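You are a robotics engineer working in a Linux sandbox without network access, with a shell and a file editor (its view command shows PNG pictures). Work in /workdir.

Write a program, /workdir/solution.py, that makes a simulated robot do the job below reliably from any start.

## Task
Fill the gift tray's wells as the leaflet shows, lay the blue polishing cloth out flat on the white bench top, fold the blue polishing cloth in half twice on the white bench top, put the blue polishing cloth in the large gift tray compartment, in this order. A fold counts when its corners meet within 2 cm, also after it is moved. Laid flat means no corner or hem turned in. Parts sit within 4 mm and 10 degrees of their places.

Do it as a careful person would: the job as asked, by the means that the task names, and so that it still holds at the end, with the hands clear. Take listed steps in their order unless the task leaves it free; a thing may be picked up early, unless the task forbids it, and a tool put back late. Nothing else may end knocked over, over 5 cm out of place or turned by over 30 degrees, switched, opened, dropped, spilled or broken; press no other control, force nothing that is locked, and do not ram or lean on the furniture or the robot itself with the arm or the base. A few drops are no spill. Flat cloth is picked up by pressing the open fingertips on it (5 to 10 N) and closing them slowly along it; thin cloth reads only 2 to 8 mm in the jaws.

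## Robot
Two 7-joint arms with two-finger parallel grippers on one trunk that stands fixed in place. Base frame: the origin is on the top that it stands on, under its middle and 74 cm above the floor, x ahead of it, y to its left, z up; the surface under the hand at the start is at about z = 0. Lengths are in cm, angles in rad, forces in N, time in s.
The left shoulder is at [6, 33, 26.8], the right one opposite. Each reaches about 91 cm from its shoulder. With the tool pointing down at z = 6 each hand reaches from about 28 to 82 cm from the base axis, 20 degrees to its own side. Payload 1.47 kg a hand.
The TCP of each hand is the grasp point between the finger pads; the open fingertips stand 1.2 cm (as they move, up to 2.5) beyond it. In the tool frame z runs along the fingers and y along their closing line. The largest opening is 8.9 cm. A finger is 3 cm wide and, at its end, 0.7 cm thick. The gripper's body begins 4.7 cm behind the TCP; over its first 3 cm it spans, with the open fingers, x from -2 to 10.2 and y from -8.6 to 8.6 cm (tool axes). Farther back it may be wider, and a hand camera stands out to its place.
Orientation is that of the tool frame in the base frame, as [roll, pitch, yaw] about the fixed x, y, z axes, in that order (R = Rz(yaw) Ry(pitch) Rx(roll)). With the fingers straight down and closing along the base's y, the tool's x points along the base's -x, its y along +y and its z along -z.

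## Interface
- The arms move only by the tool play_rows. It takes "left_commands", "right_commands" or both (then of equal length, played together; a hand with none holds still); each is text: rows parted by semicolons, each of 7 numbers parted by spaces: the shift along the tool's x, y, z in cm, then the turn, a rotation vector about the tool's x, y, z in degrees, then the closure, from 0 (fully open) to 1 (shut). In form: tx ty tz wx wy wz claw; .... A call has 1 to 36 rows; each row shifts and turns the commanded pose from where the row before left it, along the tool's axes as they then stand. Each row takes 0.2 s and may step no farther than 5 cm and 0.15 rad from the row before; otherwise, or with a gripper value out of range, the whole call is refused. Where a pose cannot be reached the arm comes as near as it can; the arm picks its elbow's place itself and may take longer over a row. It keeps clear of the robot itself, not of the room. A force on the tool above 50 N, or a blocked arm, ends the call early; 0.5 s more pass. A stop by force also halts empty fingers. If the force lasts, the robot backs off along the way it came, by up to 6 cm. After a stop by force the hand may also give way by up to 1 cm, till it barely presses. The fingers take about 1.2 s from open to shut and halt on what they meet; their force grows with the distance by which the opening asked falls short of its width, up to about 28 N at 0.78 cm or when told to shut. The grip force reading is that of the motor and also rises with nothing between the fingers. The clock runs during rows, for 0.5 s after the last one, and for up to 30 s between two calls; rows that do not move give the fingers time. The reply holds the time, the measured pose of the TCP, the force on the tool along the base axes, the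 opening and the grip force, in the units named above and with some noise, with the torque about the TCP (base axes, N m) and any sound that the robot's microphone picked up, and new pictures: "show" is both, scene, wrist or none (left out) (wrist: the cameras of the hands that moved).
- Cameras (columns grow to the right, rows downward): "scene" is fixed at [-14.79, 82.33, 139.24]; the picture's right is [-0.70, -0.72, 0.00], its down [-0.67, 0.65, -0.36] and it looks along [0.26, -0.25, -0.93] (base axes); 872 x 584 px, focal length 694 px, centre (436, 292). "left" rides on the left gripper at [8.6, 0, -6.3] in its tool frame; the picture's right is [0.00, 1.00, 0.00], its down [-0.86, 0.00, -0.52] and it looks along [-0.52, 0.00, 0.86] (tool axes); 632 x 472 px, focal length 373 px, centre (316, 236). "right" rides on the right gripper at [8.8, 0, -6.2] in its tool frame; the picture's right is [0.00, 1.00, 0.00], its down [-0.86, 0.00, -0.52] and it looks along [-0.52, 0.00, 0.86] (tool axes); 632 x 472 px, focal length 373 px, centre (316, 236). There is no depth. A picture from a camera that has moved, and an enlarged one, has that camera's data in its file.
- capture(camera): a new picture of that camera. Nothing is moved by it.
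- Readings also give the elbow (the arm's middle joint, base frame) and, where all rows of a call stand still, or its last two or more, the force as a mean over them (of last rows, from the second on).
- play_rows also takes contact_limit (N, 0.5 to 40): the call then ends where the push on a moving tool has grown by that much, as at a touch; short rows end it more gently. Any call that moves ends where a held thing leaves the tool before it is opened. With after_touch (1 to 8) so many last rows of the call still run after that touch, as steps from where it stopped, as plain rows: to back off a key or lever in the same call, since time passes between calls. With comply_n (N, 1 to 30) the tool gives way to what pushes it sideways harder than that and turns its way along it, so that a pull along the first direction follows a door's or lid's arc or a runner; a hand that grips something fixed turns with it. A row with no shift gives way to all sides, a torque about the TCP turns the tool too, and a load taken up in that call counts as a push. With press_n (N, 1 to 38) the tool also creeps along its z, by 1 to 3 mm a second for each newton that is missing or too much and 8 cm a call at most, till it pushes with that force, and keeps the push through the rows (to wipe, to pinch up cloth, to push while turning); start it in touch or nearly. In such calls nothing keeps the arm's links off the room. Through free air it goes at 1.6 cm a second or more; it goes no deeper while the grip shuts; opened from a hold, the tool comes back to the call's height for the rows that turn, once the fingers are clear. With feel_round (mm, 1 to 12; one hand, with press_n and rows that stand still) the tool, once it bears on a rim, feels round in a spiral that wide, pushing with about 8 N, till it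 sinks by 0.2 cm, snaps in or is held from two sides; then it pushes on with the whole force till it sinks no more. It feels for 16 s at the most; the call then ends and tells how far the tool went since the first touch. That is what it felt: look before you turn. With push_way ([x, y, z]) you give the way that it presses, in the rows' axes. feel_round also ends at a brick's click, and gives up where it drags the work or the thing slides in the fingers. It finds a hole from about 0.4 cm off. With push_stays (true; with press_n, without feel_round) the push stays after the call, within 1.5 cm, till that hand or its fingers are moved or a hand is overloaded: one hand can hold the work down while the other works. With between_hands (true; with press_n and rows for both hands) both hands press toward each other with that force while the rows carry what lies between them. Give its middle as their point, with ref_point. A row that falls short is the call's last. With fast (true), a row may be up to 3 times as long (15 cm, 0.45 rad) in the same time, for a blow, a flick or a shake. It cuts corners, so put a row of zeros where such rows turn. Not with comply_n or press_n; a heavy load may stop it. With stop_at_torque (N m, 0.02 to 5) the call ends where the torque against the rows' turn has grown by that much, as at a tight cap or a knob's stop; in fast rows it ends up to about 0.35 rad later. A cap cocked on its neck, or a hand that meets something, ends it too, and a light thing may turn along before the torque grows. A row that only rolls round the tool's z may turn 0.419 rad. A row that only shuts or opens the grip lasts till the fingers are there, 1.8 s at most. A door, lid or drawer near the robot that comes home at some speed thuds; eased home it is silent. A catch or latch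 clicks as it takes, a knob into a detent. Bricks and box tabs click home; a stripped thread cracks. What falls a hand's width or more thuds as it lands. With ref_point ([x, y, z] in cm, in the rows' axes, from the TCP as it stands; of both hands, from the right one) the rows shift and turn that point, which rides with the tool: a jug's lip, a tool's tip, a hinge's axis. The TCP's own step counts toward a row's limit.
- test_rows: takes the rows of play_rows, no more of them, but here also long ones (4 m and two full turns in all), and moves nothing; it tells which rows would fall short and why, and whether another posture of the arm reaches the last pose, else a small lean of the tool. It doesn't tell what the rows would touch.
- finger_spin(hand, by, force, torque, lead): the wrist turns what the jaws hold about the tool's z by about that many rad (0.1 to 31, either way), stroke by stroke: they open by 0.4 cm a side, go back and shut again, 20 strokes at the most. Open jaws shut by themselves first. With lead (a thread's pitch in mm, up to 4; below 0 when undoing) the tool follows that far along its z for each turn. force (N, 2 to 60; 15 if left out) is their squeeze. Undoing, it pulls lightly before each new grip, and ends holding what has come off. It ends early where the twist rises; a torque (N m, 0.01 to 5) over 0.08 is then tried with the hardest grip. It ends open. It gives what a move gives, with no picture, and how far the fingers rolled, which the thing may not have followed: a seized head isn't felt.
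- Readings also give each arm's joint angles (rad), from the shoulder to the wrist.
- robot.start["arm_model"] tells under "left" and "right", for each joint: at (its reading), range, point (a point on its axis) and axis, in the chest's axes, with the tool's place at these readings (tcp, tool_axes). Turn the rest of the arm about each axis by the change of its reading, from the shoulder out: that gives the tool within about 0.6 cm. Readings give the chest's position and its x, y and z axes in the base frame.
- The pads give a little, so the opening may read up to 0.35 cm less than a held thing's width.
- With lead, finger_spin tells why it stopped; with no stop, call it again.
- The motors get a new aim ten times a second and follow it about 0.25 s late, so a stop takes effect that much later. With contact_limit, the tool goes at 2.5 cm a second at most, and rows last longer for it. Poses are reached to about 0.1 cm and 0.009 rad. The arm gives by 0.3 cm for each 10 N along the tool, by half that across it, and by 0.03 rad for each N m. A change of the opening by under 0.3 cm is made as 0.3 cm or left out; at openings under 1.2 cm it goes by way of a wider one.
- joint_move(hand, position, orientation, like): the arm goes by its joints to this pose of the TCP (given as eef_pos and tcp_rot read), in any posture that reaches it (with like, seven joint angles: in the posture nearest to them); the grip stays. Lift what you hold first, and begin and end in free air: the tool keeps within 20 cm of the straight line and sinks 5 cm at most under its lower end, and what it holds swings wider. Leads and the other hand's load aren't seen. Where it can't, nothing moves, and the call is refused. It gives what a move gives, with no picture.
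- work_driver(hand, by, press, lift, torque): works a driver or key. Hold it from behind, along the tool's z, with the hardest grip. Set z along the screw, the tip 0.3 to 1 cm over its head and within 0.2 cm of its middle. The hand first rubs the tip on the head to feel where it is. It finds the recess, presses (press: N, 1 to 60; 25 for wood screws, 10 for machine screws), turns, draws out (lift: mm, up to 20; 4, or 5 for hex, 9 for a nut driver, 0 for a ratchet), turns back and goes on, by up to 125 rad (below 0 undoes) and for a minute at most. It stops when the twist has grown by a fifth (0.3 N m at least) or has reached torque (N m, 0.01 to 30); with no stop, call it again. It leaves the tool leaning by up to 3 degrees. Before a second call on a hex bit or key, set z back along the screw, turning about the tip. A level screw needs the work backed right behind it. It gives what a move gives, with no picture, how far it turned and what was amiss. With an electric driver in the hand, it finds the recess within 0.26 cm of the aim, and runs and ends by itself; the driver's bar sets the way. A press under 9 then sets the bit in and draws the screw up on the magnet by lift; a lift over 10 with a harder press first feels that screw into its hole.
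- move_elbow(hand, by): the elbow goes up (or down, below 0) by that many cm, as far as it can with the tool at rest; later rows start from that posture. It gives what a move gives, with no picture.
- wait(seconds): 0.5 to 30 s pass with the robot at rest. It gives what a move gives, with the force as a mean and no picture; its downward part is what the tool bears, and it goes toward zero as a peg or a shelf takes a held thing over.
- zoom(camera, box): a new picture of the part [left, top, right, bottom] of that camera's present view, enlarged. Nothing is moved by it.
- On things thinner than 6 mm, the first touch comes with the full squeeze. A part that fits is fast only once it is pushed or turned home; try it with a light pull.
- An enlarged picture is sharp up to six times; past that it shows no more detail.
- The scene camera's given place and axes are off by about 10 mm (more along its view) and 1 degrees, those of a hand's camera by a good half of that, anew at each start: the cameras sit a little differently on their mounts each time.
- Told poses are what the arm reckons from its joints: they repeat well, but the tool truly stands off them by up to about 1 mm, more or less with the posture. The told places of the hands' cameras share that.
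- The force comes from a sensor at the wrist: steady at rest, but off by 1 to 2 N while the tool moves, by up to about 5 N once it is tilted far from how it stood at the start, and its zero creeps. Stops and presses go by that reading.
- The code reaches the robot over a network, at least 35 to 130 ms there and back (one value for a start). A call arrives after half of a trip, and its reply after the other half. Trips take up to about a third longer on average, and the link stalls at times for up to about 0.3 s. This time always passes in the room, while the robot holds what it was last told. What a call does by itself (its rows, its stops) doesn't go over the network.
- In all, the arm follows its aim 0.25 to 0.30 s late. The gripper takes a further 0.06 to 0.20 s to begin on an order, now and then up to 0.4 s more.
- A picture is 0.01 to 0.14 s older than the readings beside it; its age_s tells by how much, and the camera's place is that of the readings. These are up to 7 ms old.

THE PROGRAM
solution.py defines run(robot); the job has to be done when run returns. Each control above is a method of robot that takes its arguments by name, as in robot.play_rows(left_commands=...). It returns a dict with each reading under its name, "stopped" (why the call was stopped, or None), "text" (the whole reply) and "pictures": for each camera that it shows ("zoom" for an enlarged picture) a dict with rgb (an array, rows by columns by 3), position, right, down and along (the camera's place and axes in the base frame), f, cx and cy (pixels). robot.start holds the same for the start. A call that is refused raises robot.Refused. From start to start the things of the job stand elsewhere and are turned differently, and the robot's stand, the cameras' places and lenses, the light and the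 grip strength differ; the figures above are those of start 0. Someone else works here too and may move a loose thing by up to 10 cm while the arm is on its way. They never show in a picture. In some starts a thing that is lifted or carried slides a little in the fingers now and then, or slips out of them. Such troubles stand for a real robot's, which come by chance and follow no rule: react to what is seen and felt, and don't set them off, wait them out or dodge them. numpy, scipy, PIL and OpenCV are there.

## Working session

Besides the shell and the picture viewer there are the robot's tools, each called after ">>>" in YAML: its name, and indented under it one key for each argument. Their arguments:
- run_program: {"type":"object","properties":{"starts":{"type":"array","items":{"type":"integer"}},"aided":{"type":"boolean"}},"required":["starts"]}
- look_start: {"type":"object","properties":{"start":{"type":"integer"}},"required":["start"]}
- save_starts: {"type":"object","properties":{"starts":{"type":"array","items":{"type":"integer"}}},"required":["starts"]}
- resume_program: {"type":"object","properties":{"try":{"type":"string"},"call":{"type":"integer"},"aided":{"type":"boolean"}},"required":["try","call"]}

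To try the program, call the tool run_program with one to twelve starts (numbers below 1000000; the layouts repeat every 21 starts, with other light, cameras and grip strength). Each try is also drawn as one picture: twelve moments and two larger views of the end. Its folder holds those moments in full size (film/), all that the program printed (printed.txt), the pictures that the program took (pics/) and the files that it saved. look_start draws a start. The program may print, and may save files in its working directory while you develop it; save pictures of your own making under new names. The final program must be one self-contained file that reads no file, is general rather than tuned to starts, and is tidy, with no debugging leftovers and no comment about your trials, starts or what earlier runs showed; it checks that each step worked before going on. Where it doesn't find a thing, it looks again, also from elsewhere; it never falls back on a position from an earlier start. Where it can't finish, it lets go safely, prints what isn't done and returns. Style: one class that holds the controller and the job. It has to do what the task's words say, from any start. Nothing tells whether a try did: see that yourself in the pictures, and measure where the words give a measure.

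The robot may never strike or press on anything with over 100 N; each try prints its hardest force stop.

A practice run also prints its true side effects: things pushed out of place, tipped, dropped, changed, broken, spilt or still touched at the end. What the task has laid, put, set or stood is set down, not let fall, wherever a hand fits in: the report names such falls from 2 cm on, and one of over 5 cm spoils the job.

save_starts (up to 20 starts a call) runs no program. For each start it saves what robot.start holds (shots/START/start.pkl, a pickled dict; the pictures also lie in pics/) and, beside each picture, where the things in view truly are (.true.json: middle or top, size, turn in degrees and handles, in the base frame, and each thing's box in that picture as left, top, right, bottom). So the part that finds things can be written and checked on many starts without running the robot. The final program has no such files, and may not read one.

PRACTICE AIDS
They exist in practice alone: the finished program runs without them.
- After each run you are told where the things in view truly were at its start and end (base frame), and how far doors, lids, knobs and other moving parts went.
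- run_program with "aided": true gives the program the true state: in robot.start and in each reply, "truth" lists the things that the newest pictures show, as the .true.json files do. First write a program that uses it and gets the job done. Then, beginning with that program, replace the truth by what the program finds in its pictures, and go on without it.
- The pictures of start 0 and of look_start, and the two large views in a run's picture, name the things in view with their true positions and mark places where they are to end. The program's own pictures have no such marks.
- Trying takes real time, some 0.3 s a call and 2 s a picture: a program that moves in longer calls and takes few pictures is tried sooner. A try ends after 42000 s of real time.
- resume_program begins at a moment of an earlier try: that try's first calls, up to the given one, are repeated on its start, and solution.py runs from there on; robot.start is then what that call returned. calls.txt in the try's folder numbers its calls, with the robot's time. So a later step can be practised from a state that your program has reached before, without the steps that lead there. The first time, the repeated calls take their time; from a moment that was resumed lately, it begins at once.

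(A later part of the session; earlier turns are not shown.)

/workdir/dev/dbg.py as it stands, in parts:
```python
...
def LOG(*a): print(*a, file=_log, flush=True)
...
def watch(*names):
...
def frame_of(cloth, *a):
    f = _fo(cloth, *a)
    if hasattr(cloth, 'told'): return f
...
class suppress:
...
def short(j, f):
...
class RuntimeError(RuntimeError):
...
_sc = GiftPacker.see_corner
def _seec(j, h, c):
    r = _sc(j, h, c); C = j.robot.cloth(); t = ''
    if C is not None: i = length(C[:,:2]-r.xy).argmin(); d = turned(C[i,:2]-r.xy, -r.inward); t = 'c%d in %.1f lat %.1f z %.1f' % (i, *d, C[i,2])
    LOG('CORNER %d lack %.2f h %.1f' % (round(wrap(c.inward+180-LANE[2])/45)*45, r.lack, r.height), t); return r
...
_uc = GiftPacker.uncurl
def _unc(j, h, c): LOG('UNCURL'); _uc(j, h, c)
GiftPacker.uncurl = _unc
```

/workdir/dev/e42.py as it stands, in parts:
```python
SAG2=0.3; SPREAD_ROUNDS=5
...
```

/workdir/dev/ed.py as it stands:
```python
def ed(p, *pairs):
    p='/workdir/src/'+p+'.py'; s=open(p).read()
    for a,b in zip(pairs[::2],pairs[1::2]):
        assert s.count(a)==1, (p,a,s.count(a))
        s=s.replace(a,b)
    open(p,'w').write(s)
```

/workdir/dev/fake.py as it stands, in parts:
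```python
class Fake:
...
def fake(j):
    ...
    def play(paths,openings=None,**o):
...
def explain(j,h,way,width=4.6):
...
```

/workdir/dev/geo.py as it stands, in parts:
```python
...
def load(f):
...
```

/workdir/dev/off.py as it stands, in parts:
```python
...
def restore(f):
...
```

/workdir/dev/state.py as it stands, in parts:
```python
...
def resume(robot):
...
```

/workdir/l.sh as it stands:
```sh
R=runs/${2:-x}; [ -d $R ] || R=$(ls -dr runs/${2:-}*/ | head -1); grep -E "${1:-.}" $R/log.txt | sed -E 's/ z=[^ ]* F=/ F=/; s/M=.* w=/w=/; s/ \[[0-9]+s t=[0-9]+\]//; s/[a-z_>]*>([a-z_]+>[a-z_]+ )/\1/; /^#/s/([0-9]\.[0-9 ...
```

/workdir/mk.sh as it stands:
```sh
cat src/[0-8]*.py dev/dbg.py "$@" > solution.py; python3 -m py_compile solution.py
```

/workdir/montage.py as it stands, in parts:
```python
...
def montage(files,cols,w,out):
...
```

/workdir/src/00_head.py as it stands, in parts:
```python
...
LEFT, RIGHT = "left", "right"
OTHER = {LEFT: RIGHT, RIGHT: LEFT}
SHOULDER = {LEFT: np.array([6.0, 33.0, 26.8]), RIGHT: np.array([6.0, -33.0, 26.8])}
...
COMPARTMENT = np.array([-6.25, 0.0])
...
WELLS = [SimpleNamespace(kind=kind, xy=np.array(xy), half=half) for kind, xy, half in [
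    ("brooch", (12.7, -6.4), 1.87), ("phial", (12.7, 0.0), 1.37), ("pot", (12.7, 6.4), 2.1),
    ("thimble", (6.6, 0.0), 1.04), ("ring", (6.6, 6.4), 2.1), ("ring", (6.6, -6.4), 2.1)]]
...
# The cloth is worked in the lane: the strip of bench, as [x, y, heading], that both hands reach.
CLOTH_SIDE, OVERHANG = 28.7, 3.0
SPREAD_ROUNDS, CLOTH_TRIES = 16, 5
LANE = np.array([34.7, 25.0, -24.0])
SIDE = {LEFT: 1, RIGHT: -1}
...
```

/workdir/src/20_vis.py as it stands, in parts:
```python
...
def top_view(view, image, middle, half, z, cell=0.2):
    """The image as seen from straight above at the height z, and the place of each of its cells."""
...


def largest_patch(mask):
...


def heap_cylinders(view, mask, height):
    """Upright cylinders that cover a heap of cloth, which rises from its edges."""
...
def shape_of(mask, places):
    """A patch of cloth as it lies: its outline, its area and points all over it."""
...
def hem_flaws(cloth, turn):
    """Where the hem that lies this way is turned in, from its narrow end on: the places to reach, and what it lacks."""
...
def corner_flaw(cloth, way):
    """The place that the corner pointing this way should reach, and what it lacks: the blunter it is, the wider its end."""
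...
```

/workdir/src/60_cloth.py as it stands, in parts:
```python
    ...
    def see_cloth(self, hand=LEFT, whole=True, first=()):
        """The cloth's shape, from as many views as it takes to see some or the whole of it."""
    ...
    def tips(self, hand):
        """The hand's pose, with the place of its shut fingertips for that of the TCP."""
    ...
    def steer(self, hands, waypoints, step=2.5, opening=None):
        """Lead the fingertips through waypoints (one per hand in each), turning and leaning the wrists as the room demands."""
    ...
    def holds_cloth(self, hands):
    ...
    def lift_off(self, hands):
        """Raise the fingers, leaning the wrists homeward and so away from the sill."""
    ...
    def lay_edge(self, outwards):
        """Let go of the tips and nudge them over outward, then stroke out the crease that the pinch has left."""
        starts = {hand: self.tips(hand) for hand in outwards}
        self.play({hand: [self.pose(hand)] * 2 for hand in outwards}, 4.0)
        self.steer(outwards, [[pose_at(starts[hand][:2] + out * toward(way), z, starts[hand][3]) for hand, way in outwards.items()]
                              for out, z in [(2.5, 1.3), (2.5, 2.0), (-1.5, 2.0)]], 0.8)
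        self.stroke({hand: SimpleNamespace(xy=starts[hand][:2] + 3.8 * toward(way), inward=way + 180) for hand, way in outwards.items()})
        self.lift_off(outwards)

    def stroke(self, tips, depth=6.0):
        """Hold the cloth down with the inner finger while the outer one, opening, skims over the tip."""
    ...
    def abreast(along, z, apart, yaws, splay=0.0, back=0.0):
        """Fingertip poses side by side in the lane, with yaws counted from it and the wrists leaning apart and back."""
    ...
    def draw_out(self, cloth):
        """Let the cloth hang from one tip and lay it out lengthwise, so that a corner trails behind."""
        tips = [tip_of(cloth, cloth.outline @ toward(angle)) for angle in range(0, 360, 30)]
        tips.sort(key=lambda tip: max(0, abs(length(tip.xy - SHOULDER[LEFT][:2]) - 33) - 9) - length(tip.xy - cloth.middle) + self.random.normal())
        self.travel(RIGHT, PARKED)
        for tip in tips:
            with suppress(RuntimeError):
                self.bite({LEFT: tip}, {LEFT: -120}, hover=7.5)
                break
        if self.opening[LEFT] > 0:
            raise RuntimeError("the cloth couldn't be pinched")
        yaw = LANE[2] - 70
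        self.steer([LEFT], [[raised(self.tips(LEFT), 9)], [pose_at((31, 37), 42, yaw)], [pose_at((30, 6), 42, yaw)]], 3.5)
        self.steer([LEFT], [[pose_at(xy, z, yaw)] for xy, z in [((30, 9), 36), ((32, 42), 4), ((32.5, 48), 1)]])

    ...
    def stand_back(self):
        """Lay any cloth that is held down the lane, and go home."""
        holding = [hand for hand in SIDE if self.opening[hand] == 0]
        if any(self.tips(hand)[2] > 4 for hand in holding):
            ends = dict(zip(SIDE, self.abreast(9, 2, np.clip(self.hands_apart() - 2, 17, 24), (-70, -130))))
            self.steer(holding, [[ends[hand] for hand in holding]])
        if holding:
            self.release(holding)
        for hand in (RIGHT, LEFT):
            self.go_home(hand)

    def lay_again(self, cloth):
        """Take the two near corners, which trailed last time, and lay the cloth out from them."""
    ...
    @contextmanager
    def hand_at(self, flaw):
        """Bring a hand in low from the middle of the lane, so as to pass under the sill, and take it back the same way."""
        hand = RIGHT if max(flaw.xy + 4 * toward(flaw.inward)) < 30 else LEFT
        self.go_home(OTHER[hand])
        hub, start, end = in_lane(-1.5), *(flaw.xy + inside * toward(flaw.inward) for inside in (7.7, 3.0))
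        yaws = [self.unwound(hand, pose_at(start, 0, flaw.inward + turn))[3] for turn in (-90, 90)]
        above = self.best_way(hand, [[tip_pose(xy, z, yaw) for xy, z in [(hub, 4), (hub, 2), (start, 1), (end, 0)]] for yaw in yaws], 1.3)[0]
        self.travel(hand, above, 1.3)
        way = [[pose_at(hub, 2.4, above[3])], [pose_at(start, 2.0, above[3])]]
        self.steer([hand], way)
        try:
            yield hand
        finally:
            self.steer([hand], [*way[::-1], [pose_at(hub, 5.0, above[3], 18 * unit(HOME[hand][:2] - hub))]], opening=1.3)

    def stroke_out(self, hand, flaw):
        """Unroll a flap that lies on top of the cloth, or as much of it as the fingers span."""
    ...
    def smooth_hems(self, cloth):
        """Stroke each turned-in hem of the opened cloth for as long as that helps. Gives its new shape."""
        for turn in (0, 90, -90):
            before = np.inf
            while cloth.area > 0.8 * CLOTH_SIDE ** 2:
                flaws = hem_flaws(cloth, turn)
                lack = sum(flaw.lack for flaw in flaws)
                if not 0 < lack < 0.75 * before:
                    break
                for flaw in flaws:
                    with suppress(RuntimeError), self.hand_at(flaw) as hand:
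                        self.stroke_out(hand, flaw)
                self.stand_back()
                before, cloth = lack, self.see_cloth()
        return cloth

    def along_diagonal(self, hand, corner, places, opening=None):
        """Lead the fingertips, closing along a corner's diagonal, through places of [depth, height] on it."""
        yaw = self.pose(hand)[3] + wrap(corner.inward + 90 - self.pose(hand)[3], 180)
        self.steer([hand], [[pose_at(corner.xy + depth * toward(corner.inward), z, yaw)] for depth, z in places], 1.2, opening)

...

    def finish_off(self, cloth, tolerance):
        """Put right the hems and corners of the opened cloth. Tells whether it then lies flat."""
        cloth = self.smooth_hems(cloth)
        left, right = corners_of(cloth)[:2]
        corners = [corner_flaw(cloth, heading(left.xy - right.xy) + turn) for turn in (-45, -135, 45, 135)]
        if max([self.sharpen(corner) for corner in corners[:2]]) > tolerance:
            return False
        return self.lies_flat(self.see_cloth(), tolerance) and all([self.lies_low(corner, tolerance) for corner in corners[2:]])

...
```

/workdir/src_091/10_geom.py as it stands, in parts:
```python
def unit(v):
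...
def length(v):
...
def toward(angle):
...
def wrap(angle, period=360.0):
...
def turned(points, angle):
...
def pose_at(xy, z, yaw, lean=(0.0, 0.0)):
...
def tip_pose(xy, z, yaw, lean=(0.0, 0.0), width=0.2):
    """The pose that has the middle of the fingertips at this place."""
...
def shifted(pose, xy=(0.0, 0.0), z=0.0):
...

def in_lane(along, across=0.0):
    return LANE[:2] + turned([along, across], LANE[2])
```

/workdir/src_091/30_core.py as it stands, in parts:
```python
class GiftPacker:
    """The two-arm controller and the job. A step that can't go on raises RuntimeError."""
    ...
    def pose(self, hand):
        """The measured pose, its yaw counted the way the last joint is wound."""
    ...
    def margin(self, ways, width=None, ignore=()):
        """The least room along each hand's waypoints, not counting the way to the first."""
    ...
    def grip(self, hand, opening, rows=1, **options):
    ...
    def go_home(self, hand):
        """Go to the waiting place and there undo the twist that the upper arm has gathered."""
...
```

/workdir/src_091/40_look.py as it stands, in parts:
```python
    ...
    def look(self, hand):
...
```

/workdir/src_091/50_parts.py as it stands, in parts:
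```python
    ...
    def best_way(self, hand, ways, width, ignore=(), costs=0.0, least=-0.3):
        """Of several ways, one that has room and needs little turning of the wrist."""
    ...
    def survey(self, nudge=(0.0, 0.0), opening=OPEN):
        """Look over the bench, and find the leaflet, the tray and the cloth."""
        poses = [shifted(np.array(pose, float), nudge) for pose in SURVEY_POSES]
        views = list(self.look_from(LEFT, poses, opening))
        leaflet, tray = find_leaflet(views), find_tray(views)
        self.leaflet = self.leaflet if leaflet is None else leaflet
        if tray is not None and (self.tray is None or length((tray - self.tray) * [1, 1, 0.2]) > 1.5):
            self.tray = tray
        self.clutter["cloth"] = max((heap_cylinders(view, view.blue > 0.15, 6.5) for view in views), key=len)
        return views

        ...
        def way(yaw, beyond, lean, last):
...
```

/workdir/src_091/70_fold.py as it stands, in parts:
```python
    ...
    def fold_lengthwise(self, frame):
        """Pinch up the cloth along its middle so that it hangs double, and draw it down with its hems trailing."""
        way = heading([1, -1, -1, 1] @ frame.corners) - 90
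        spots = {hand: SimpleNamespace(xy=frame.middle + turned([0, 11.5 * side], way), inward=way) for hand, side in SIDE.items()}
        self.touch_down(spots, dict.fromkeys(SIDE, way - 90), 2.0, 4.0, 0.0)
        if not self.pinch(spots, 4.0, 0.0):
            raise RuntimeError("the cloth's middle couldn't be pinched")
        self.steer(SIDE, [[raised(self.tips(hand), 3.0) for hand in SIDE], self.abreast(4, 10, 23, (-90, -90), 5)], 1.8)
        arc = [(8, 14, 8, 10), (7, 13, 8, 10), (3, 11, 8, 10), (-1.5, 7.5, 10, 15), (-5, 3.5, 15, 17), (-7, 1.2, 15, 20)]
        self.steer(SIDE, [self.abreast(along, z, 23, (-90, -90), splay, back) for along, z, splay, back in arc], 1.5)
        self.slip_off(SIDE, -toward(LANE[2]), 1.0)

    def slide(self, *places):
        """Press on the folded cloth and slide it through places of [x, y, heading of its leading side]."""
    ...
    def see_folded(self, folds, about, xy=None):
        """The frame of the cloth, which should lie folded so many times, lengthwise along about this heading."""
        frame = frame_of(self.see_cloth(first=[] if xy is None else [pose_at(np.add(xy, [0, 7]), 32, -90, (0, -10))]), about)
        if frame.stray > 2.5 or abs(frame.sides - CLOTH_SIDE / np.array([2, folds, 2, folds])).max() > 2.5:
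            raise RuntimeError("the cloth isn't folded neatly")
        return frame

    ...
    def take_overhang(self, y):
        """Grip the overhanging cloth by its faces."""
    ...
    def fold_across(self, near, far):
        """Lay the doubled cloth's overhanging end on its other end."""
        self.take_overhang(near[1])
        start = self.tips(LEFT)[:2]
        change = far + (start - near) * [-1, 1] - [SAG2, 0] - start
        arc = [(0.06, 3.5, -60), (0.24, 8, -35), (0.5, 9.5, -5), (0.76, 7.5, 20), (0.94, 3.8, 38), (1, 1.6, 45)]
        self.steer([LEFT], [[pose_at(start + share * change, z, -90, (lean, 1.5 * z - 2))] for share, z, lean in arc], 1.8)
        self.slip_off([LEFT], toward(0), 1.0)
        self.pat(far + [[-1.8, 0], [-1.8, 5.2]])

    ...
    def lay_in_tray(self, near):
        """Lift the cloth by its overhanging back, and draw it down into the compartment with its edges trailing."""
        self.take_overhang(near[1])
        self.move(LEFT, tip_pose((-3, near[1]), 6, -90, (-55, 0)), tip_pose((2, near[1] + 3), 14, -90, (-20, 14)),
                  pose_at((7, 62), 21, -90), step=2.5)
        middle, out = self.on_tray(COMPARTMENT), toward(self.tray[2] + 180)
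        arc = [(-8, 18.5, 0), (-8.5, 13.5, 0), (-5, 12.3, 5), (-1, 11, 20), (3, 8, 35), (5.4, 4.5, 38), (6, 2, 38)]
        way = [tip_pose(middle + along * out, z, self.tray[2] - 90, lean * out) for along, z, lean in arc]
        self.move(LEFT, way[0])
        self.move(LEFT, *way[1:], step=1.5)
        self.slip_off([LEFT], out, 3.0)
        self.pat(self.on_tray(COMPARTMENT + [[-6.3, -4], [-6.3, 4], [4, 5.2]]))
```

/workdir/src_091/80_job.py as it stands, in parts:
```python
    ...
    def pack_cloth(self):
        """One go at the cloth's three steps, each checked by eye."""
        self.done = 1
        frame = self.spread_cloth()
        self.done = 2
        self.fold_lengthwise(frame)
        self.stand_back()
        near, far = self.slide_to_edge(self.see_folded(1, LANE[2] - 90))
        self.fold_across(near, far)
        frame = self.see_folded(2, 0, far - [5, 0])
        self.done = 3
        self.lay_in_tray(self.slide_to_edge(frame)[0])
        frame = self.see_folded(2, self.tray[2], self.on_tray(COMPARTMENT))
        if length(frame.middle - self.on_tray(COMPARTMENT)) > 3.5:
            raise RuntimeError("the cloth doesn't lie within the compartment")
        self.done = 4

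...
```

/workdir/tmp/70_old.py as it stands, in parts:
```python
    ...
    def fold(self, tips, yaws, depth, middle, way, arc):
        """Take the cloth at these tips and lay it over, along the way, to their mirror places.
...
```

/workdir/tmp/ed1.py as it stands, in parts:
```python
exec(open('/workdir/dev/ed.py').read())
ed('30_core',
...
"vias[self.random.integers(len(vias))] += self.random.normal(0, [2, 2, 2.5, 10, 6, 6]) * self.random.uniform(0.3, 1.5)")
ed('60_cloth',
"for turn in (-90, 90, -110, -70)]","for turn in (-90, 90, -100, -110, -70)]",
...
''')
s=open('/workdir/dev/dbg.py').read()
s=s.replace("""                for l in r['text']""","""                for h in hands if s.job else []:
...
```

```bash
cd /workdir; for r in 093_start29 085_start29 $(ls runs | grep 091_); do echo $r $(grep 'fold_lengthwise>pinch' runs/$r/log.txt | sed -E 's/.*F=(\[[^]]*\]).* w=([0-9.]*),.*/\1 w\2/' | tr -s ' '); done; sh l.sh 'fold_lengthwise|<lambda>|touch_down' 091_start49 | tail -22 | head -14; python3 - <<'E'
exec(open('/workdir/dev/off.py').read())
ims=[]
for s in (49,41):
    fs=[f for f in sorted(glob.glob(f'/workdir/runs/091_start{s}/c*.pkl'))]
    k=[i for i,f in enumerate(fs) if 'fold_lengthwise' in pickle.load(open(f,'rb'))['who']]
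    for i in [k[0]-1,k[0],k[1],k[-1]+1]:
        ims.append(load(fs[i])['rgb'][...,::-1].copy())
montage(ims,4,400,'/workdir/tmp/a.png')
E
```

```text
093_start29 [0. 0.5 7.1] w0.23 [ 0.2 -0.6 8.2] w0.26
085_start29 [-1.5 -0.7 8.1] w0.2 [ 0.3 -1.1 8.5] w0.33
091_start39 [-0.8 0.5 9.2] w0.23 [-0.6 -0.1 8.3] w0.32
091_start40 [-0.9 -0.1 7.9] w0.31 [ 2.1 -0.7 7. ] w0.27
091_start41 [-1.1 0.1 9. ] w0.24 [-1.5 -1.7 8.1] w0.29
091_start42 [-2.2 -0.2 11.2] w0.29 [0.8 0.2 8. ] w0.22
091_start43 [-1.5 0.6 7.1] w0.23 [1. 0.5 8.9] w0.2
091_start44 [-0.7 0.2 9. ] w0.23 [0.7 0.8 7.7] w0.2
091_start45
091_start46 [-0.6 0.1 10.8] w0.24 [1. 0.4 7.3] w0.2
091_start47 [ 1. -0.4 6.1] w0.19 [-1.1 0.1 8.1] w0.19
091_start48 [ 0.9 -0.1 5.5] w0.23 [-0.9 -0.5 8.8] w0.21
091_start49 [-0.5 -0.8 7.9] w0.21 [0.2 0. 9.7] w0.21
091_start50 [0. 0.3 6.1] w0.2 [-1.7 -1.2 10.5] w0.2
#470 bite>touch_down l [ 26.5 41.5 3.2 -145.2 0.0 0.2] F=[ 0.1 -0.1 -1. ] w=4.6
#470 bite>touch_down r [ 16.1 18.6 3.3 -84.2 0.1 -0.3] F=[ 0. 0. -0.5] w=4.65
#471 bite>touch_down l [ 26.5 41.5 2.4 -145.2 -0.0 -0.1] F=[0.4 0. 0.3] w=4.6
#471 bite>touch_down r [ 15.8 18.6 2.4 -84.0 0.0 0.1] F=[ 0.5 0.4 -0.2] w=4.65
#514 travel>move l [ 42.5 38.0 6.9 -99.1 -0.1 -0.1] F=[ 0. -1.1 -1. ] w=3.96
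#515 travel>move r [ 31.2 17.9 6.7 -119.3 0.0 0.4] F=[ 0.3 0. -0.7] w=4.0
#516 fold_lengthwise>touch_down l [ 42.4 38.1 3.3 -99.1 -0.2 -0.1] F=[ 0. -0.8 -1. ] w=3.96
#516 fold_lengthwise>touch_down r [ 31.2 18.0 3.3 -119.4 0.1 -0.0] F=[ 0. 0. -0.5] w=4.0
#517 fold_lengthwise>touch_down l [ 42.5 38.0 2.5 -99.2 0.2 -0.0] F=[-0.1 -0.7 0.2] w=3.96
#517 fold_lengthwise>touch_down r [ 31.1 18.0 2.5 -119.4 0.0 -0.1] F=[0.4 0.5 0.5] w=4.0
#518 fold_lengthwise>pinch l [ 42.6 38.0 2.5 -99.2 -0.0 -0.2] F=[-0.5 -0.8 7.9] w=0.21
#518 fold_lengthwise>pinch r [ 31.3 18.2 2.5 -119.4 -0.4 -0.5] F=[0.2 0. 9.7] w=0.21
#519 fold_lengthwise>steer l [ 42.9 34.1 12.1 -114.2 2.3 5.1] F=[-1.1 -2.4 -1.4] w=0.21
#519 fold_lengthwise>steer r [ 33.3 12.5 11.8 -113.9 -1.6 -4.1] F=[ 0.7 1.9 -0.2] w=0.21
```

View /workdir/tmp/a.png

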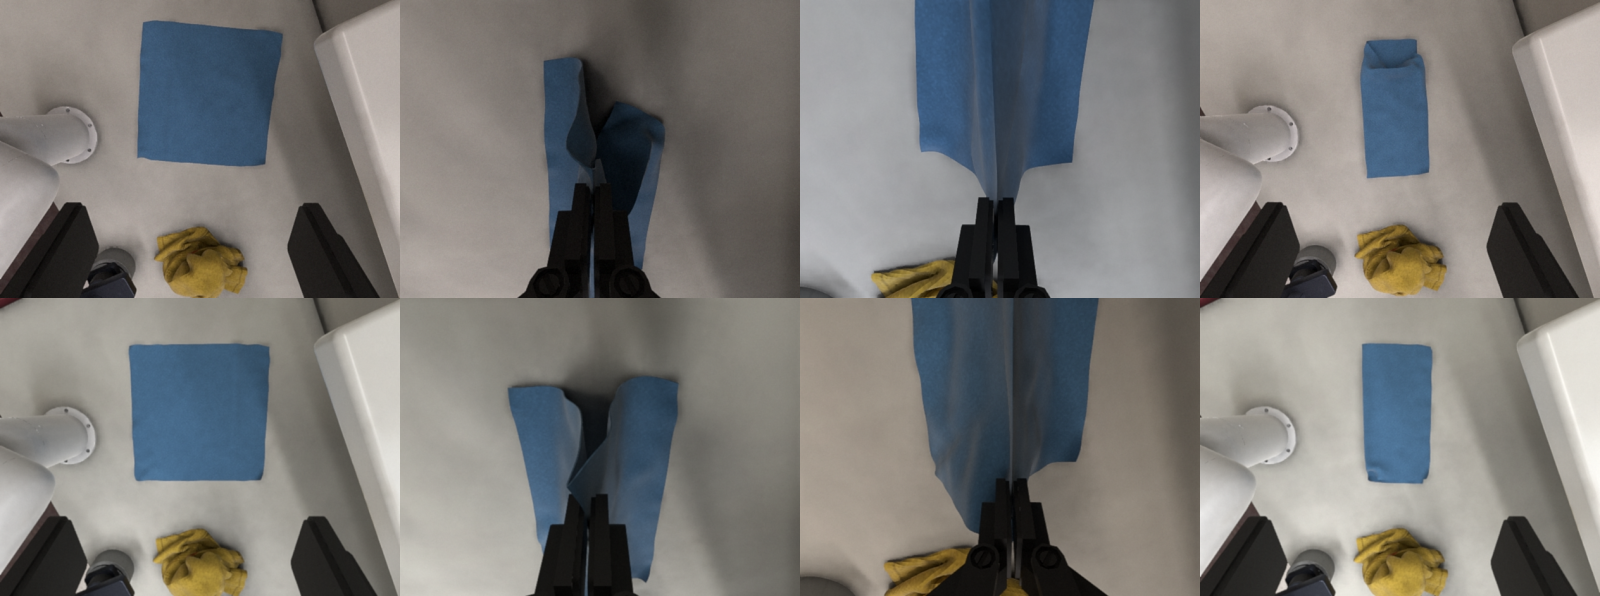

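```bash
cd /workdir; for r in 093_start29 085_start29 $(ls runs | grep 091_); do echo $r $(grep -B40 '^SHORT' runs/$r/log.txt | grep FRAME | tail -1 | cut -c17-85) $(grep 'fold_lengthwise>pinch' runs/$r/log.txt | sed -E 's/.*pinch . (\[[^]]*\]).*/\1/; s/([0-9]\.[0-9])[0-9]/\1/g' | tr -s ' '); done; cat dev/fake.py; cat tmp/f4.py
```

```text
093_start29 mid [36.71 25.23] h -25 sides [29.18 29.12 29.11 29.26] skew 0.3 stra [ 41.6 35.7 2.5 -114.6 -0.4 -0.1] [ 32.0 14.9 2.5 -114.2 -0.1 -0.1]
085_start29 mid [36.84 24.31] h -24 sides [28.95 28.69 29.18 28.78] skew 0.6 stra [ 41.6 34.8 2.6 -113.5 -0.3 0.1] [ 32.4 14.0 2.6 -113.7 -0.3 -0.1]
091_start39 mid [38.23 26.09] h -23 sides [28.59 28.8 29.08 28.81] skew 0.7 stra [ 42.7 36.8 2.5 -112.2 -0.4 -0.2] [ 34.0 15.7 2.5 -112.5 -0.2 -0.4]
091_start40 mid [36.31 25.9 ] h -27 sides [28.25 28.38 29.56 28.91] skew 0.1 stra [ 41.6 36.1 2.5 -117.2 -0.0 -0.5] [ 31.2 15.8 2.6 -117.2 -0.2 -0.2]
091_start41 mid [34.2 25.3] h -24 sides [29.12 28.8 28.8 28.79] skew 0.4 stray [ 39.1 35.8 2.5 -114.1 0.0 -0.0] [ 29.4 15.0 2.6 -114. -0.3 -0.3]
091_start42 mid [36.11 25.3 ] h -23 sides [28.95 28.7 28.05 28.56] skew 0.3 stra [ 40.7 35.9 2.6 -112.7 -0.1 0.0] [ 31.8 14.9 2.5 -113.0 -0.4 -0.4]
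091_start43 mid [34.96 23.13] h -19 sides [28.96 28.45 28.8 28.86] skew 0.6 stra [ 38.5 34.1 2.5 -107.5 -0.2 0.0] [ 31.6 12.2 2.5 -107.8 -0.3 -0.0]
091_start44 mid [38.72 24.09] h -24 sides [28.31 28.04 28.84 29.08] skew 2.0 stra [ 43.0 34.8 2.5 -111.7 -0.3 0.0] [ 34.6 13.5 2.5 -111.5 -0.2 -0.6 ]
091_start45
091_start46 mid [34.8 23.93] h -20 sides [28.88 28.22 29.07 28.82] skew 1.2 stra [ 38.5 34.8 2.5 -108.7 -0.1 -0.0] [ 31.3 13.2 2.5 -108.5 -0.3 -0.3]
091_start47 mid [35.61 22.63] h -17 sides [28.88 28.79 29.22 29.05] skew 0.5 stra [ 39.3 33.5 2.5 -108.0 -0.6 0.0] [ 32.0 11.9 2.5 -107.9 -0. -0.3 ]
091_start48 mid [34.66 24.3 ] h -20 sides [29.05 28.75 28.87 28.44] skew 0.9 stra [ 39.1 34.9 2.5 -111.5 -0.5 -0.0] [ 30.5 13.8 2.5 -111.5 -0.0 -0.0]
091_start49 mid [36.83 28.1 ] h -29 sides [28.79 28.53 29.22 28.96] skew 0.4 stra [ 42.6 38.0 2.5 -99.2 -0.0 -0.2] [ 31.3 18.2 2.5 -119.4 -0.4 -0.5]
091_start50 mid [34.36 21.9 ] h -22 sides [28.73 28.98 29.16 28.3 ] skew 0.4 stra [ 38.8 32.5 2.6 -111.9 0.0 -0.1] [ 30.1 11.5 2.6 -112.1 0.0 -0.0]
class Fake:
    """kinematic stand-in"""
    def __init__(s,j): s.j=j
def fake(j):
    import time
    t=[time.time()]
    def play(paths,openings=None,**o):
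        m=j.margins({h:np.array(p) for h,p in paths.items()}).min()
        for h,p in paths.items():
            p=np.array(p); st=np.vstack([j.pose(h),p]); A=axes_of(st)
            assert length(np.diff(st[:,:3],axis=0)).max()<5 and Rotation.from_matrix(A[:-1].transpose(0,2,1)@A[1:]).magnitude().max()<0.15
            if openings is not None: j.opening[h]=np.ravel(openings)[-1]; j.now[h+'_width']=max(0.3,j.opening[h])
            p[-1,2]=max(p[-1,2],2.5*-axes_of(p[-1])[2,2])
            j.now[h+'_joint angles']=sweep(h,j.now[h+'_joint angles'],p,1,[]).joints; j.now[h+'_eef_pos']=p[-1,:3]; j.now[h+'_tcp_rot']=Rotation.from_matrix(axes_of(p[-1])).as_euler('xyz')
        import traceback
        print('%.0fs'%(time.time()-t[0]),'>'.join(x.name for x in traceback.extract_stack()[-5:-1] if x.name not in('<module>','follow','move'))[-40:],'m=%.1f'%m,*[np.round(j.pose(h)).astype(int) for h in paths]); t[0]=time.time(); return False
    j.play=play
def explain(j,h,way,width=4.6):
    lead=j.steps([j.pose(h),way[0]],8.0,25.0); P_=np.array([*lead,*j.steps(way,1.5)]); a=sweep(h,j.now[h+'_joint angles'],P_,width,[]); n=len(lead)-1
    print(np.round(way[0]),'joint %.1f room %.1f clutter %.1f'%(a.room[n:].min(),(j.room_distance(a.centres)-a.radii)[n:].min(),(j.clutter_distance(a.centres)-a.radii)[n:].min()),'all %.1f'%j.margin({h:way},width),a.joints)
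_bw=GiftPacker.best_way
def bw(j,h,ways,width,*a,**k):
    try: return _bw(j,h,ways,width,*a,**k)
    except RuntimeError:
        print(j.now[h+'_joint angles'])
        for w in ways[:6]: explain(j,h,w,width)
        raise
GiftPacker.best_way=bw
def _gh(j,h):
    j.travel(h,HOME[h]); home=HOME[h]; q=[np.radians(heading(home[:2] - SHOULDER[h][:2])) * JOINT_SENSE[h][0], -0.3, 0.0, 2.3, 0.0, 1.1, 0.0]
    j.now[h+'_joint angles']=sweep(h,q,np.tile(home,(3,1)),OPEN,[]).joints
GiftPacker.go_home=_gh
exec(open('dev/off.py').read()); exec(open('dev/fake.py').read()); GiftPacker.best_way=_bw
import io,contextlib,re
j,v=restore('runs/081_start25/c329.pkl'); fake(j); j.stand_back()
for turn in EDGE_WAYS:
    out=[]
    for ac in ([0] if turn%90 else (-12,-6,0,6,12)):
        flaw=SimpleNamespace(xy=LANE[:2]+turned([20.3 if turn%90 else 14.4,ac],LANE[2]+turn),inward=LANE[2]+turn+180)
        b=io.StringIO()
        with contextlib.redirect_stdout(b):
            try: j.smooth(flaw); e=''
            except RuntimeError as x: e=str(x)
            j.stand_back()
        out.append('%d: %s %s'%(ac,min(map(float,re.findall(r'm=(\S+)',b.getvalue()))),e))
    print(turn,*out,sep=' | ')
```

```bash
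cd /workdir; cat > dev/fv.py <<'E'
import glob,re,sys,json,numpy as np,pickle
# corner positions (layer order bottom..top) relative to their mean, in packet axes: u = away from the back, v = left of it
for f in sorted(glob.glob(f'/workdir/runs/{sys.argv[1]}/log.txt')):
    L=open(f).read().split('\n'); who=''; rec={}; order=None
    for l in L:
        if l.startswith('#'): who=l
        if l.startswith('SHORT'): order=[int(x) for x in re.findall(r'c(\d)',l)]; order=[order[i] for i in (2,1,0,3)]; rec={}; stow=False
        if l.startswith('CLOTH') and order:
            C=np.array(json.loads(l[6:].split(' open')[0]))[order]
            if 'lay_in_tray' in who: stow=True
            if 'see_folded' in who: rec['tray' if stow else 'bench']=C
    if not rec: continue
    tr=pickle.load(open(sorted(glob.glob(f[:-7]+'c*.pkl'))[-1],'rb'))['job']['tray']
    out=[]
    for k,C in rec.items():
        a=np.radians(tr[2]) if k=='tray' else 0; d=(C[:,:2]-C[:,:2].mean(0))@np.array([[np.cos(a),-np.sin(a)],[np.sin(a),np.cos(a)]])
        out.append(k+' u '+' '.join('%4.1f'%x for x in d[:,0])+' v '+' '.join('%4.1f'%x for x in d[:,1])+' z '+' '.join('%.1f'%x for x in C[:,2]))
    print(f.split('start')[-1][:-8],''.join('hs'[i%2] for i in order),' | '.join(out))
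E
python3 dev/fv.py '091_*'; python3 - <<'E'
exec(open('/workdir/dev/off.py').read())
import re
for s in range(39,51):
    t=open(f'/workdir/runs/091_start{s}/log.txt').read()
    if 'SHORT' not in t: continue
    l=[x for x in t.split('SHORT')[0].split('\n') if x.startswith('FRAME')][-1]; m=np.array(re.search(r'mid \[(.*?)\]',l)[1].split(),float); h=float(re.search(r' h (\S+)',l)[1])
    n=int(re.findall(r'#(\d+) cap',t.split('SHORT')[0])[-1]); j,v=restore(f'/workdir/runs/091_start{s}/c{n:03d}.pkl')
    p=tip_pose(m+turned([0,11.5],h),0.2,h-90); q=tip_pose(LANE[:2]+turned([0,11.5],-24),0.2,-114); print(s,'%.2f'%j.margin({LEFT:[p,p]},4.0),'%.2f'%j.margin({LEFT:[q,q]},4.0),j.leaflet)
E
```

```text
39 shsh bench u  0.1  0.5 -0.8  0.1 v  0.3  0.3 -0.9  0.2 z 0.9 1.2 0.4 1.1 | tray u  0.1  0.6 -0.6 -0.0 v  0.2  0.3 -0.8  0.4 z 1.1 1.4 0.9 1.6
40 shsh bench u  0.5  1.1 -1.4 -0.2 v  0.2  0.2 -1.1  0.5 z 0.1 0.8 0.3 0.9 | tray u -0.0  1.1 -1.0 -0.0 v  0.3  0.3 -1.1  0.5 z 0.6 1.2 0.8 1.3
41 hshs bench u  0.8 -0.2  0.2 -0.8 v -1.0  0.2  0.1  0.6 z 0.5 0.6 0.5 0.7 | tray u  0.2  0.9  0.9 -2.0 v -0.5 -0.7  0.0  1.2 z 0.7 0.9 1.0 0.6
42 shsh bench u  0.6  0.4 -1.0 -0.1 v  0.2  0.4 -0.9  0.3 z 0.5 0.6 0.8 1.4 | tray u  0.4  0.7 -1.0 -0.0 v  0.0  0.0 -0.7  0.7 z 1.0 1.2 1.2 1.7
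43 shsh bench u  0.1  0.1 -0.4  0.1 v -0.0  0.0 -0.0  0.0 z 0.3 0.4 0.5 0.5 | tray u -0.8  0.2  0.2  0.3 v -0.5  0.0  0.1  0.3 z 0.6 0.6 0.9 1.0
44 shsh bench u -0.7  1.0 -1.0  0.7 v -0.6  0.5 -0.4  0.5 z 0.1 0.2 0.8 0.6 | tray u -1.3  0.7  0.2  0.4 v -0.7  0.7 -0.6  0.6 z 0.6 0.7 1.3 1.3
46 shsh bench u  0.1  0.7 -1.0  0.2 v  0.4  0.1 -0.9  0.3 z 0.1 0.9 0.3 0.8 | tray u -0.8  0.7  0.3 -0.2 v -0.0  0.1 -0.3  0.2 z 0.6 0.7 1.2 1.1
47 hshs bench u  0.8 -0.9  0.5 -0.3 v -0.0 -0.6  0.8 -0.1 z 0.1 0.3 0.9 0.8 | tray u -1.5 -0.4  1.2  0.6 v  0.1 -0.8  0.8 -0.2 z 0.6 1.0 1.1 1.5
48 hshs bench u  0.0 -0.2  0.4 -0.2 v -0.1  0.2 -0.1  0.1 z 0.1 0.4 0.2 0.6
49 shsh bench u 12.6 12.7 -11.2 -14.0 v -5.2 -4.9  3.5  6.5 z 0.3 1.2 0.1 0.1
50 hshs bench u  0.5  0.0 -0.1 -0.6 v -0.0  0.3 -0.2 -0.0 z 0.6 1.0 0.9 0.8 | tray u -0.2  0.1  0.3 -0.2 v  0.3  0.2 -0.1 -0.4 z 0.9 1.3 1.3 1.2
39 3.61 4.26 [41.44 72.81  2.5 ]
40 1.57 3.84 [43.94 68.12  1.56]
41 4.61 4.26 [43.   74.53  0.62]
42 4.25 4.26 [42.22 71.56  3.12]
43 3.60 4.26 [42.53 75.47 -5.  ]
44 3.22 4.26 [42.06 72.19 -1.25]
46 3.99 3.34 [43.78 61.88  3.75]
47 3.29 4.26 [41.44 73.44  1.25]
48 3.15 2.00 [41.44 68.12  1.88]
49 -0.77 3.26 [43.08 68.36  1.56]
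50 3.00 4.26 [42.06 72.03  3.12]
```

```bash
cd /workdir; python3 - <<'E'
exec(open('/workdir/dev/off.py').read())
import re,json
for s in range(39,51):
    L=open(f'/workdir/runs/091_start{s}/log.txt').read().split('\n'); tr=load(sorted(glob.glob(f'/workdir/runs/091_start{s}/c*.pkl'))[-1])['job']['tray']
    out=[];order=None
    for l in L:
        if l.startswith('SHORT'): order=[int(x) for x in re.findall(r'c(\d)',l)]; order=[order[i] for i in (2,1,0,3)]
        if l.startswith('#'): who=l
        if l.startswith('CLOTH') and 'lay_in_tray' in who:
            C=np.array(json.loads(l[6:].split(' open')[0]))[order]; a=-(turned(C[:,:2]-tr[:2],-tr[2])-COMPARTMENT); out.append('%s z %s'%(np.round(a[:,0],1),C[:,2])+(' v %s'%np.round(-a[:,1],1) if len(out)==2 else ''))
    if out: print(s,out[2],'|',out[3])
E
```

```text
39 [-7.2 -7.9 -7.6 -9.1] z [6.8 6.1 7.4 6.9] v [6.7 6.5 6.  7.3] | [-4.7 -5.1 -4.2 -4.8] z [1.2 1.4 1.  2. ]
40 [-5.6 -8.  -6.8 -8.9] z [6.4 5.6 7.9 6.7] v [6.3 6.5 5.2 7.1] | [-4.9 -6.  -3.9 -5. ] z [0.6 1.2 0.8 1.3]
41 [-7.  -8.3 -8.3 -9. ] z [5.9 6.  5.8 9.1] v [5.7 5.6 6.3 8.1] | [-5.1 -5.8 -5.8 -2.7] z [0.7 1.  1.  0.6]
42 [-5.  -7.6 -8.4 -8.5] z [6.2 5.8 7.6 6.6] v [5.7 5.9 5.5 7.1] | [-5.5 -5.9 -4.  -5.3] z [1.1 1.2 1.5 1.9]
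43 [-5.3 -6.4 -6.8 -7.6] z [6.7 6.  6.6 6.4] v [5.8 6.3 6.5 7.1] | [-4.4 -5.4 -5.4 -5.7] z [0.6 0.6 1.  1. ]
44 [-5.9 -8.4 -9.  -9.7] z [7.  5.5 6.7 5.8] v [5.2 7.  5.7 7. ] | [-4.  -6.1 -5.3 -6.2] z [0.6 0.8 1.5 2.1]
46 [-6.4 -8.  -7.9 -8.8] z [6.3 5.2 6.8 6.3] v [6.3 6.  5.8 6.9] | [-5.  -6.4 -5.6 -5.9] z [0.6 0.8 1.6 1.8]
47 [-5.1 -7.6 -8.7 -9. ] z [6.9 7.4 6.  6.8] v [6.5 5.  6.4 5.7] | [-3.1 -3.9 -5.5 -4.9] z [0.6 2.  2.7 2.8]
50 [-6.3 -8.  -8.1 -7.8] z [6.  6.5 6.1 6.9] v [6.4 6.7 5.9 5.1] | [-5.5 -5.8 -6.  -5.3] z [0.9 1.3 1.3 1.2]
```

```bash
cd /workdir; cp -r src src_094; cat > tmp/e1.py <<'E'
exec(open('/workdir/dev/ed.py').read())
ed('60_cloth',
'''        self.stroke({hand: SimpleNamespace(xy=starts[hand][:2] + 3.8 * toward(way), inward=way + 180) for hand, way in outwards.items()})
''','''        with suppress(RuntimeError):
            self.stroke({hand: SimpleNamespace(xy=starts[hand][:2] + 3.8 * toward(way), inward=way + 180) for hand, way in outwards.items()})
''',
'''        for hand in (RIGHT, LEFT):
            self.go_home(hand)

    def lay_again''','''        low = [hand for hand in SIDE if self.tips(hand)[2] < 3.0]
        if low:
            self.lift_off(low)
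        for hand in (RIGHT, LEFT):
            self.go_home(hand)

    def lay_again''',
'''    def hand_at(self, flaw):''','''    def hand_at(self, hand, flaw):''',
'''        hand = RIGHT if max(flaw.xy + 4 * toward(flaw.inward)) < 30 else LEFT
        self.go_home(OTHER''','''        self.go_home(OTHER''',
'''        above = self.best_way(hand, [[tip_pose(xy, z, yaw) for xy, z in [(hub, 4), (hub, 2), (start, 1), (end, 0)]] for yaw in yaws], 1.3)[0]
''','''        ways = [[tip_pose(xy, z, yaw) for xy, z in [(hub, 4), (hub, 2), (start, 1), (end, 0)]] for yaw in yaws]
        above = self.best_way(hand, ways, 1.3, least=-3.0)[0]
''',
'''            yield hand
''','''            yield
''',
'''                    with suppress(RuntimeError), self.hand_at(flaw) as hand:
''','''                    hand = RIGHT if max(flaw.xy + 4 * toward(flaw.inward)) < 30 else LEFT
                    with suppress(RuntimeError), self.hand_at(hand, flaw):
''')
s=open('/workdir/src/60_cloth.py').read()
a=s.index('    def along_diagonal'); b=s.index('    def finish_off')
s=s[:a]+'''    def along_diagonal(self, corner, places, opening=None):
        """Lead the left fingertips, closing along a corner's diagonal, through places of [depth, height] on it."""
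        yaw = self.pose(LEFT)[3] + wrap(corner.inward + 90 - self.pose(LEFT)[3], 180)
        spots = [(corner.xy + depth * toward(corner.inward), z) for depth, z in places]
        self.steer([LEFT], [[pose_at(xy, z, yaw, lean_to_reach(xy))] for xy, z in spots], 1.2, opening)

    def see_corner(self, corner):
        """Look at a corner from close by: across its tip for what it lacks, and from farther in for the tip's height."""
        sights = []
        for depth in (3.0, 0.4):
            self.along_diagonal(corner, [(corner.lack + depth, 2.3)] * 2, 7.5)
            view = self.look(LEFT)
            cells, places = top_view(view, view.blue * view.clear, self.pose(LEFT)[:2], 7, 0.0, 0.05)
            mask = largest_patch(cv2.morphologyEx(np.uint8(cells > 0.15), cv2.MORPH_OPEN, np.ones((3, 3))))
            if not mask.any():
                raise RuntimeError("the cloth's corner wasn't where it had been seen")
            seen = corner_flaw(shape_of(mask, places), corner.inward + 180)
            sights.append([seen.xy @ toward(seen.inward) + seen.lack, view.origin[:2] @ toward(seen.inward)])
        parallax, baseline = np.diff(sights, axis=0)[0]
        seen.height = view.origin[2] * parallax / max(parallax - baseline, 1.0)
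        return seen

    def uncurl(self, corner):
        """Take a raised tip by its faces and turn it over like a page, which bends its crease the other way."""
        self.along_diagonal(corner, [(0.3, 2.3)] * 4 + [(0.3, 0.6)], 3.4)
        openings = np.r_[np.arange(3.4, 1.1, -0.4), 0, 0, 0]
        sweeps = 1.7 - np.r_[3.4, openings[:-1]] / 2
        self.play({LEFT: [shifted(self.pose(LEFT), by * toward(corner.inward)) for by in sweeps]}, openings)
        if self.holds_cloth([LEFT]):
            self.along_diagonal(corner, [(3, 2), (10, 2.4), *[(11, 0.5)] * 3, (10, 2.4), (3, 2), (2.2, 1.6)])
        self.grip(LEFT, 3.4)
        self.along_diagonal(corner, [(2.2, 2.3)])

    def sharpen(self, corner):
        """Stroke out a turned corner and uncurl a raised one. Gives what it lacks in the end."""
        with suppress(RuntimeError), self.hand_at(LEFT, corner):
            corner = self.see_corner(corner)
            for _ in range(5):
                before = corner.lack
                if before < 0.45:
                    break
                if corner.height > 0.75 and before < 1.5:
                    self.uncurl(corner)
                else:
                    self.stroke_out(LEFT, corner)
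                corner = self.see_corner(corner)
                if corner.lack > before - 0.1:
                    break
        return corner.lack

    def lies_low(self, corner, tolerance):
        """Whether a corner is neither turned in nor raised, so that it won't catch on the bench in the fold."""
        with suppress(RuntimeError), self.hand_at(LEFT, corner):
            corner = self.see_corner(corner)
            return max(corner.lack, corner.height - 0.15) < tolerance
        return False

    def lies_flat(self, cloth, tolerance):
        """Whether the cloth lies square and at its full size in the lane, with room for the hands to fold it."""
        frame = frame_of(cloth)
        lack = max([frame.stray - 1.0, *(flaw.lack for turn in (0, 90, 180, 270) for flaw in hem_flaws(cloth, turn))])
        pinch = tip_pose(frame.middle + turned([0, FOLD_GRIP], frame.heading), 0.2, frame.heading - 90)
        return (lack < tolerance + 0.6 and frame.skew < 2.2 and length(frame.middle - LANE[:2]) < 5.0
                and self.margin({LEFT: [pinch, pinch]}, 4.0) > 0.5)

'''+s[b:]
s=s.replace("all([self.lies_low(corner, tolerance) for corner in corners[2:]])","all(self.lies_low(corner, tolerance) for corner in corners[2:])")
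open('/workdir/src/60_cloth.py','w').write(s)
ed('00_head','CLOTH_SIDE, OVERHANG = 28.7, 3.0','CLOTH_SIDE, FOLD_GRIP, OVERHANG = 28.7, 11.5, 3.0')
ed('10_geom','''def in_lane(''','''def lean_to_reach(xy):
    """How the left wrist has to lean outward for the fingers to reach a place near the arm's own foot."""
    out = xy - SHOULDER[LEFT][:2]
    return np.interp(length(out), [13, 22], [20, 0]) * unit(out)


def in_lane(''')
ed('70_fold','11.5 * side','FOLD_GRIP * side',
'self.abreast(4, 10, 23, (-90, -90), 5)','self.abreast(4, 10, 2 * FOLD_GRIP, (-90, -90), 5)',
'arc = [(8, 14, 8, 10), (7, 13, 8, 10), (3, 11, 8, 10), (-1.5, 7.5, 10, 15), (-5, 3.5, 15, 17), (-7, 1.2, 15, 20)]',
'arc = [(8, 14.5, 8, 10), (7, 13, 8, 10), (2, 11.6, 8, 10), (-3, 10, 8, 10), (-7, 7, 10, 15), (-10, 3.5, 15, 17), (-11.5, 1.2, 15, 20)]',
'self.abreast(along, z, 23, (-90','self.abreast(along, z, 2 * FOLD_GRIP, (-90',
'''        frame = frame_of(self.see_cloth(first=[] if xy is None else [pose_at(np.add(xy, [0, 7]), 32, -90, (0, -10))]), about)
''','''        close = [pose_at(np.add(xy, [0, aside]), 32, -90, (0, lean)) for aside, lean in [(7, -10), (11, 0)] if xy is not None]
        frame = frame_of(self.see_cloth(first=close), about)
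''',
'''        self.take_overhang(near[1])
        start =''','''        self.take_overhang(near[1] + 2.2)
        start =''',
'[SAG2, 0]','[0.3, 0]',
'(0.76, 7.5, 20), (0.94, 3.8, 38), (1, 1.6, 45)]','(0.8, 7.3, 22), (1, 3.8, 40), (1, 1.6, 45)]',
'arc = [(-8, 18.5, 0), (-8.5, 13.5, 0), (-5, 12.3, 5), (-1, 11, 20), (3, 8, 35),','arc = [(-8, 18.5, 0), (-9.3, 13.6, 0), (-8.8, 12.3, 0), (-5, 11.4, 5), (-1, 10.2, 20), (3, 7.6, 35),')
ed('50_parts','''        self.clutter["cloth"] = max((heap_cylinders(view, view.blue > 0.15, 6.5) for view in views), key=len)
''','''        if len(self.filled) < len(WELLS):
            self.clutter["cloth"] = max((heap_cylinders(view, view.blue > 0.15, 6.5) for view in views), key=len)
''')
ed('80_job','''        self.done = 3
''','''        self.done = 3
        self.survey()
''')
s=open('/workdir/dev/dbg.py').read()
s=s.replace('def _seec(j, h, c)','def _seec(j, c)').replace('_sc(j, h, c)','_sc(j, c)').replace('def _unc(j, h, c)','def _unc(j, c)').replace('_uc(j, h, c)','_uc(j, c)')
s+='''_ft = find_tray
def find_tray(v): r = _ft(v); LOG('TRAY', r); return r
'''
open('/workdir/dev/dbg.py','w').write(s)
E
python3 tmp/e1.py; cat > tmp/f5.py <<'E'
exec(open('dev/off.py').read()); exec(open('dev/fake.py').read()); GiftPacker.best_way=_bw
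import io,contextlib,re
j,v=restore('runs/094_start29/c075.pkl'); fake(j); j.stand_back()
def T(name,f):
    b=io.StringIO()
    with contextlib.redirect_stdout(b):
        try: f(); e=''
        except RuntimeError as x: e=str(x)
        j.stand_back()
    print(name,min(map(float,re.findall(r'm=(\S+)',b.getvalue()))),e,[l.split('m=')[1] for l in b.getvalue().split('\n') if 'along_diag' in l or 'fold_lengthwise>steer' in l])
for xy,inw in [((17.3,19.2),19),((16,16.5),21),((14,20),15),((19,14),25),((27,45),-69),((31,46),-72),((44,6),111),((55,33),201)]:
    c=SimpleNamespace(xy=np.array(xy),inward=inw,lack=0.3)
    def f():
        with j.hand_at(LEFT,c):
            for d in (3.3,0.7): j.along_diagonal(c,[(d,2.3)]*2,7.5)
    T(xy,f)
fr=SimpleNamespace(middle=LANE[:2],corners=np.array([in_lane(*p) for p in [(14,14),(14,-14),(-14,-14),(-14,14)]]))
T('fold',lambda:j.fold_lengthwise(fr))
T('slide',lambda:j.slide([*in_lane(-5.5,7.3),66],[31,38,95],[22,44,140],[17,48,165],[13,50,180]))
T('stow',lambda:j.lay_in_tray([-7,50]))
E
python3 tmp/f5.py | tail -11
```

```text
(17.3, 19.2) 0.0  ['0.1 [  21   20    4 -251    5   -4]', '0.0 [  18   19    4 -249    4  -18]']
(16, 16.5) 0.3  ['1.1 [  19   17    4 -249    7   -7]', '0.4 [  17   17    4 -246    3   -7]']
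(14, 20) 7.3 no room for the left hand []
(19, 14) 0.2  ['0.2 [  22   15    4 -245    0    0]', '0.2 [  20   14    4 -245    0    0]']
(27, 45) 0.9  ['1.0 [  28   42    4 -159    0    0]', '1.2 [  27   44    4 -159    0    0]']
(31, 46) 2.3  ['2.7 [  32   43    4 -162    0    0]', '2.7 [  31   45    4 -162    0    0]']
(44, 6) 0.1  ['0.1 [  43    9    4 -339    0    0]', '0.1 [  44    7    4 -339    0    0]']
(55, 33) 0.1  ['0.8 [  52   32    4 -249    0    0]', '0.1 [  54   33    4 -249    0    0]']
fold -1.5  ['0.7 [  43   34   13 -114    2    5] [  34   13   13 -114   -2   -5]', '0.6 [  28   41    3 -114  -12   22] [  18   19    3 -114  -24   -6]']
slide 2.3  []
stow -1.9  []
```

```bash
cd /workdir; cat > tmp/f6.py <<'E'
exec(open('tmp/f5.py').read().split('for xy,inw')[0])
fr=SimpleNamespace(middle=LANE[:2],corners=np.array([in_lane(*p) for p in [(14,14),(14,-14),(-14,-14),(-14,14)]]))
j.fold_lengthwise(fr)
for h in SIDE: explain(j,h,[j.pose(h)]*2)
j.stand_back()
E
python3 tmp/f6.py | tail -7
```

```text
0s fold_lengthwise>steer m=0.7 [  43   34   13 -114    2    5] [  34   13   13 -114   -2   -5]
0s fold_lengthwise>steer m=0.6 [  28   41    3 -114  -12   22] [  18   19    3 -114  -24   -6]
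0s fold_lengthwise>slip_off m=-1.5 [  25   43    9 -114  -12   22] [  15   20    9 -114  -24   -6]
[  25.   43.    9. -114.  -12.   22.] joint 1.6 room 1.2 clutter 14.3 all 1.2 [-0.78 -0.61 -0.05  3.02  0.48  0.93  0.  ]
[  15.   20.    9. -114.  -24.   -6.] joint 13.3 room -1.5 clutter 12.3 all -1.5 [ 1.5   0.36  0.02  2.04 -0.66  0.73  0.87]
0s _gh>travel m=0.9 [  27   -4   26 -120    0    0]
0s _gh>travel m=3.0 [  32   58   24 -135    0    0]
```

```bash
cd /workdir; python3 - <<'E'
exec(open('/workdir/dev/ed.py').read())
ed('70_fold','arc = [(8, 14.5, 8, 10), (7, 13, 8, 10), (2, 11.6, 8, 10), (-3, 10, 8, 10), (-7, 7, 10, 15), (-10, 3.5, 15, 17), (-11.5, 1.2, 15, 20)]',
'arc = [(9.5, 14.5, 8, 14), (8.5, 13, 8, 13), (3.5, 11.6, 8, 10), (-1.5, 10, 8, 10), (-5.3, 7, 10, 15), (-8, 3.5, 15, 17), (-9.3, 1.2, 17, 20)]')
E
python3 tmp/f6.py | tail -7; cat > dev/e42.py <<'E'
SPREAD_ROUNDS=2
_fl = GiftPacker.fold_lengthwise
GiftPacker.fold_lengthwise = lambda j, f: (short(j, f), _fl(j, f))
@guarded
def run(robot):
    s, j = resume(robot); watch('fold_lengthwise>steer', 'fold_across>slip_off', 'fold_across>steer', 'lay_in_tray>move')
    j.pack_cloth(); print('DONE')
E
sh mk.sh dev/state.py dev/e42.py
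```

```text
0s fold_lengthwise>steer m=0.7 [  43   34   13 -114    2    5] [  34   13   13 -114   -2   -5]
0s fold_lengthwise>steer m=0.9 [  30   40    3 -114  -11   24] [  20   18    3 -114  -25   -7]
0s fold_lengthwise>slip_off m=-0.2 [  27   42    9 -114  -11   24] [  17   19    9 -114  -25   -7]
[  27.   42.    9. -114.  -11.   24.] joint 2.2 room 2.4 clutter 15.3 all 2.2 [-0.72 -0.52 -0.02  2.97  0.55  0.91  0.03]
[  17.   19.    9. -114.  -25.   -7.] joint 12.5 room -0.2 clutter 11.4 all -0.2 [ 1.5   0.33 -0.03  2.1  -0.72  0.66  0.88]
0s _gh>travel m=2.5 [  27   -4   26 -120    0    0]
0s _gh>travel m=3.5 [  32   58   24 -135    0    0]
```

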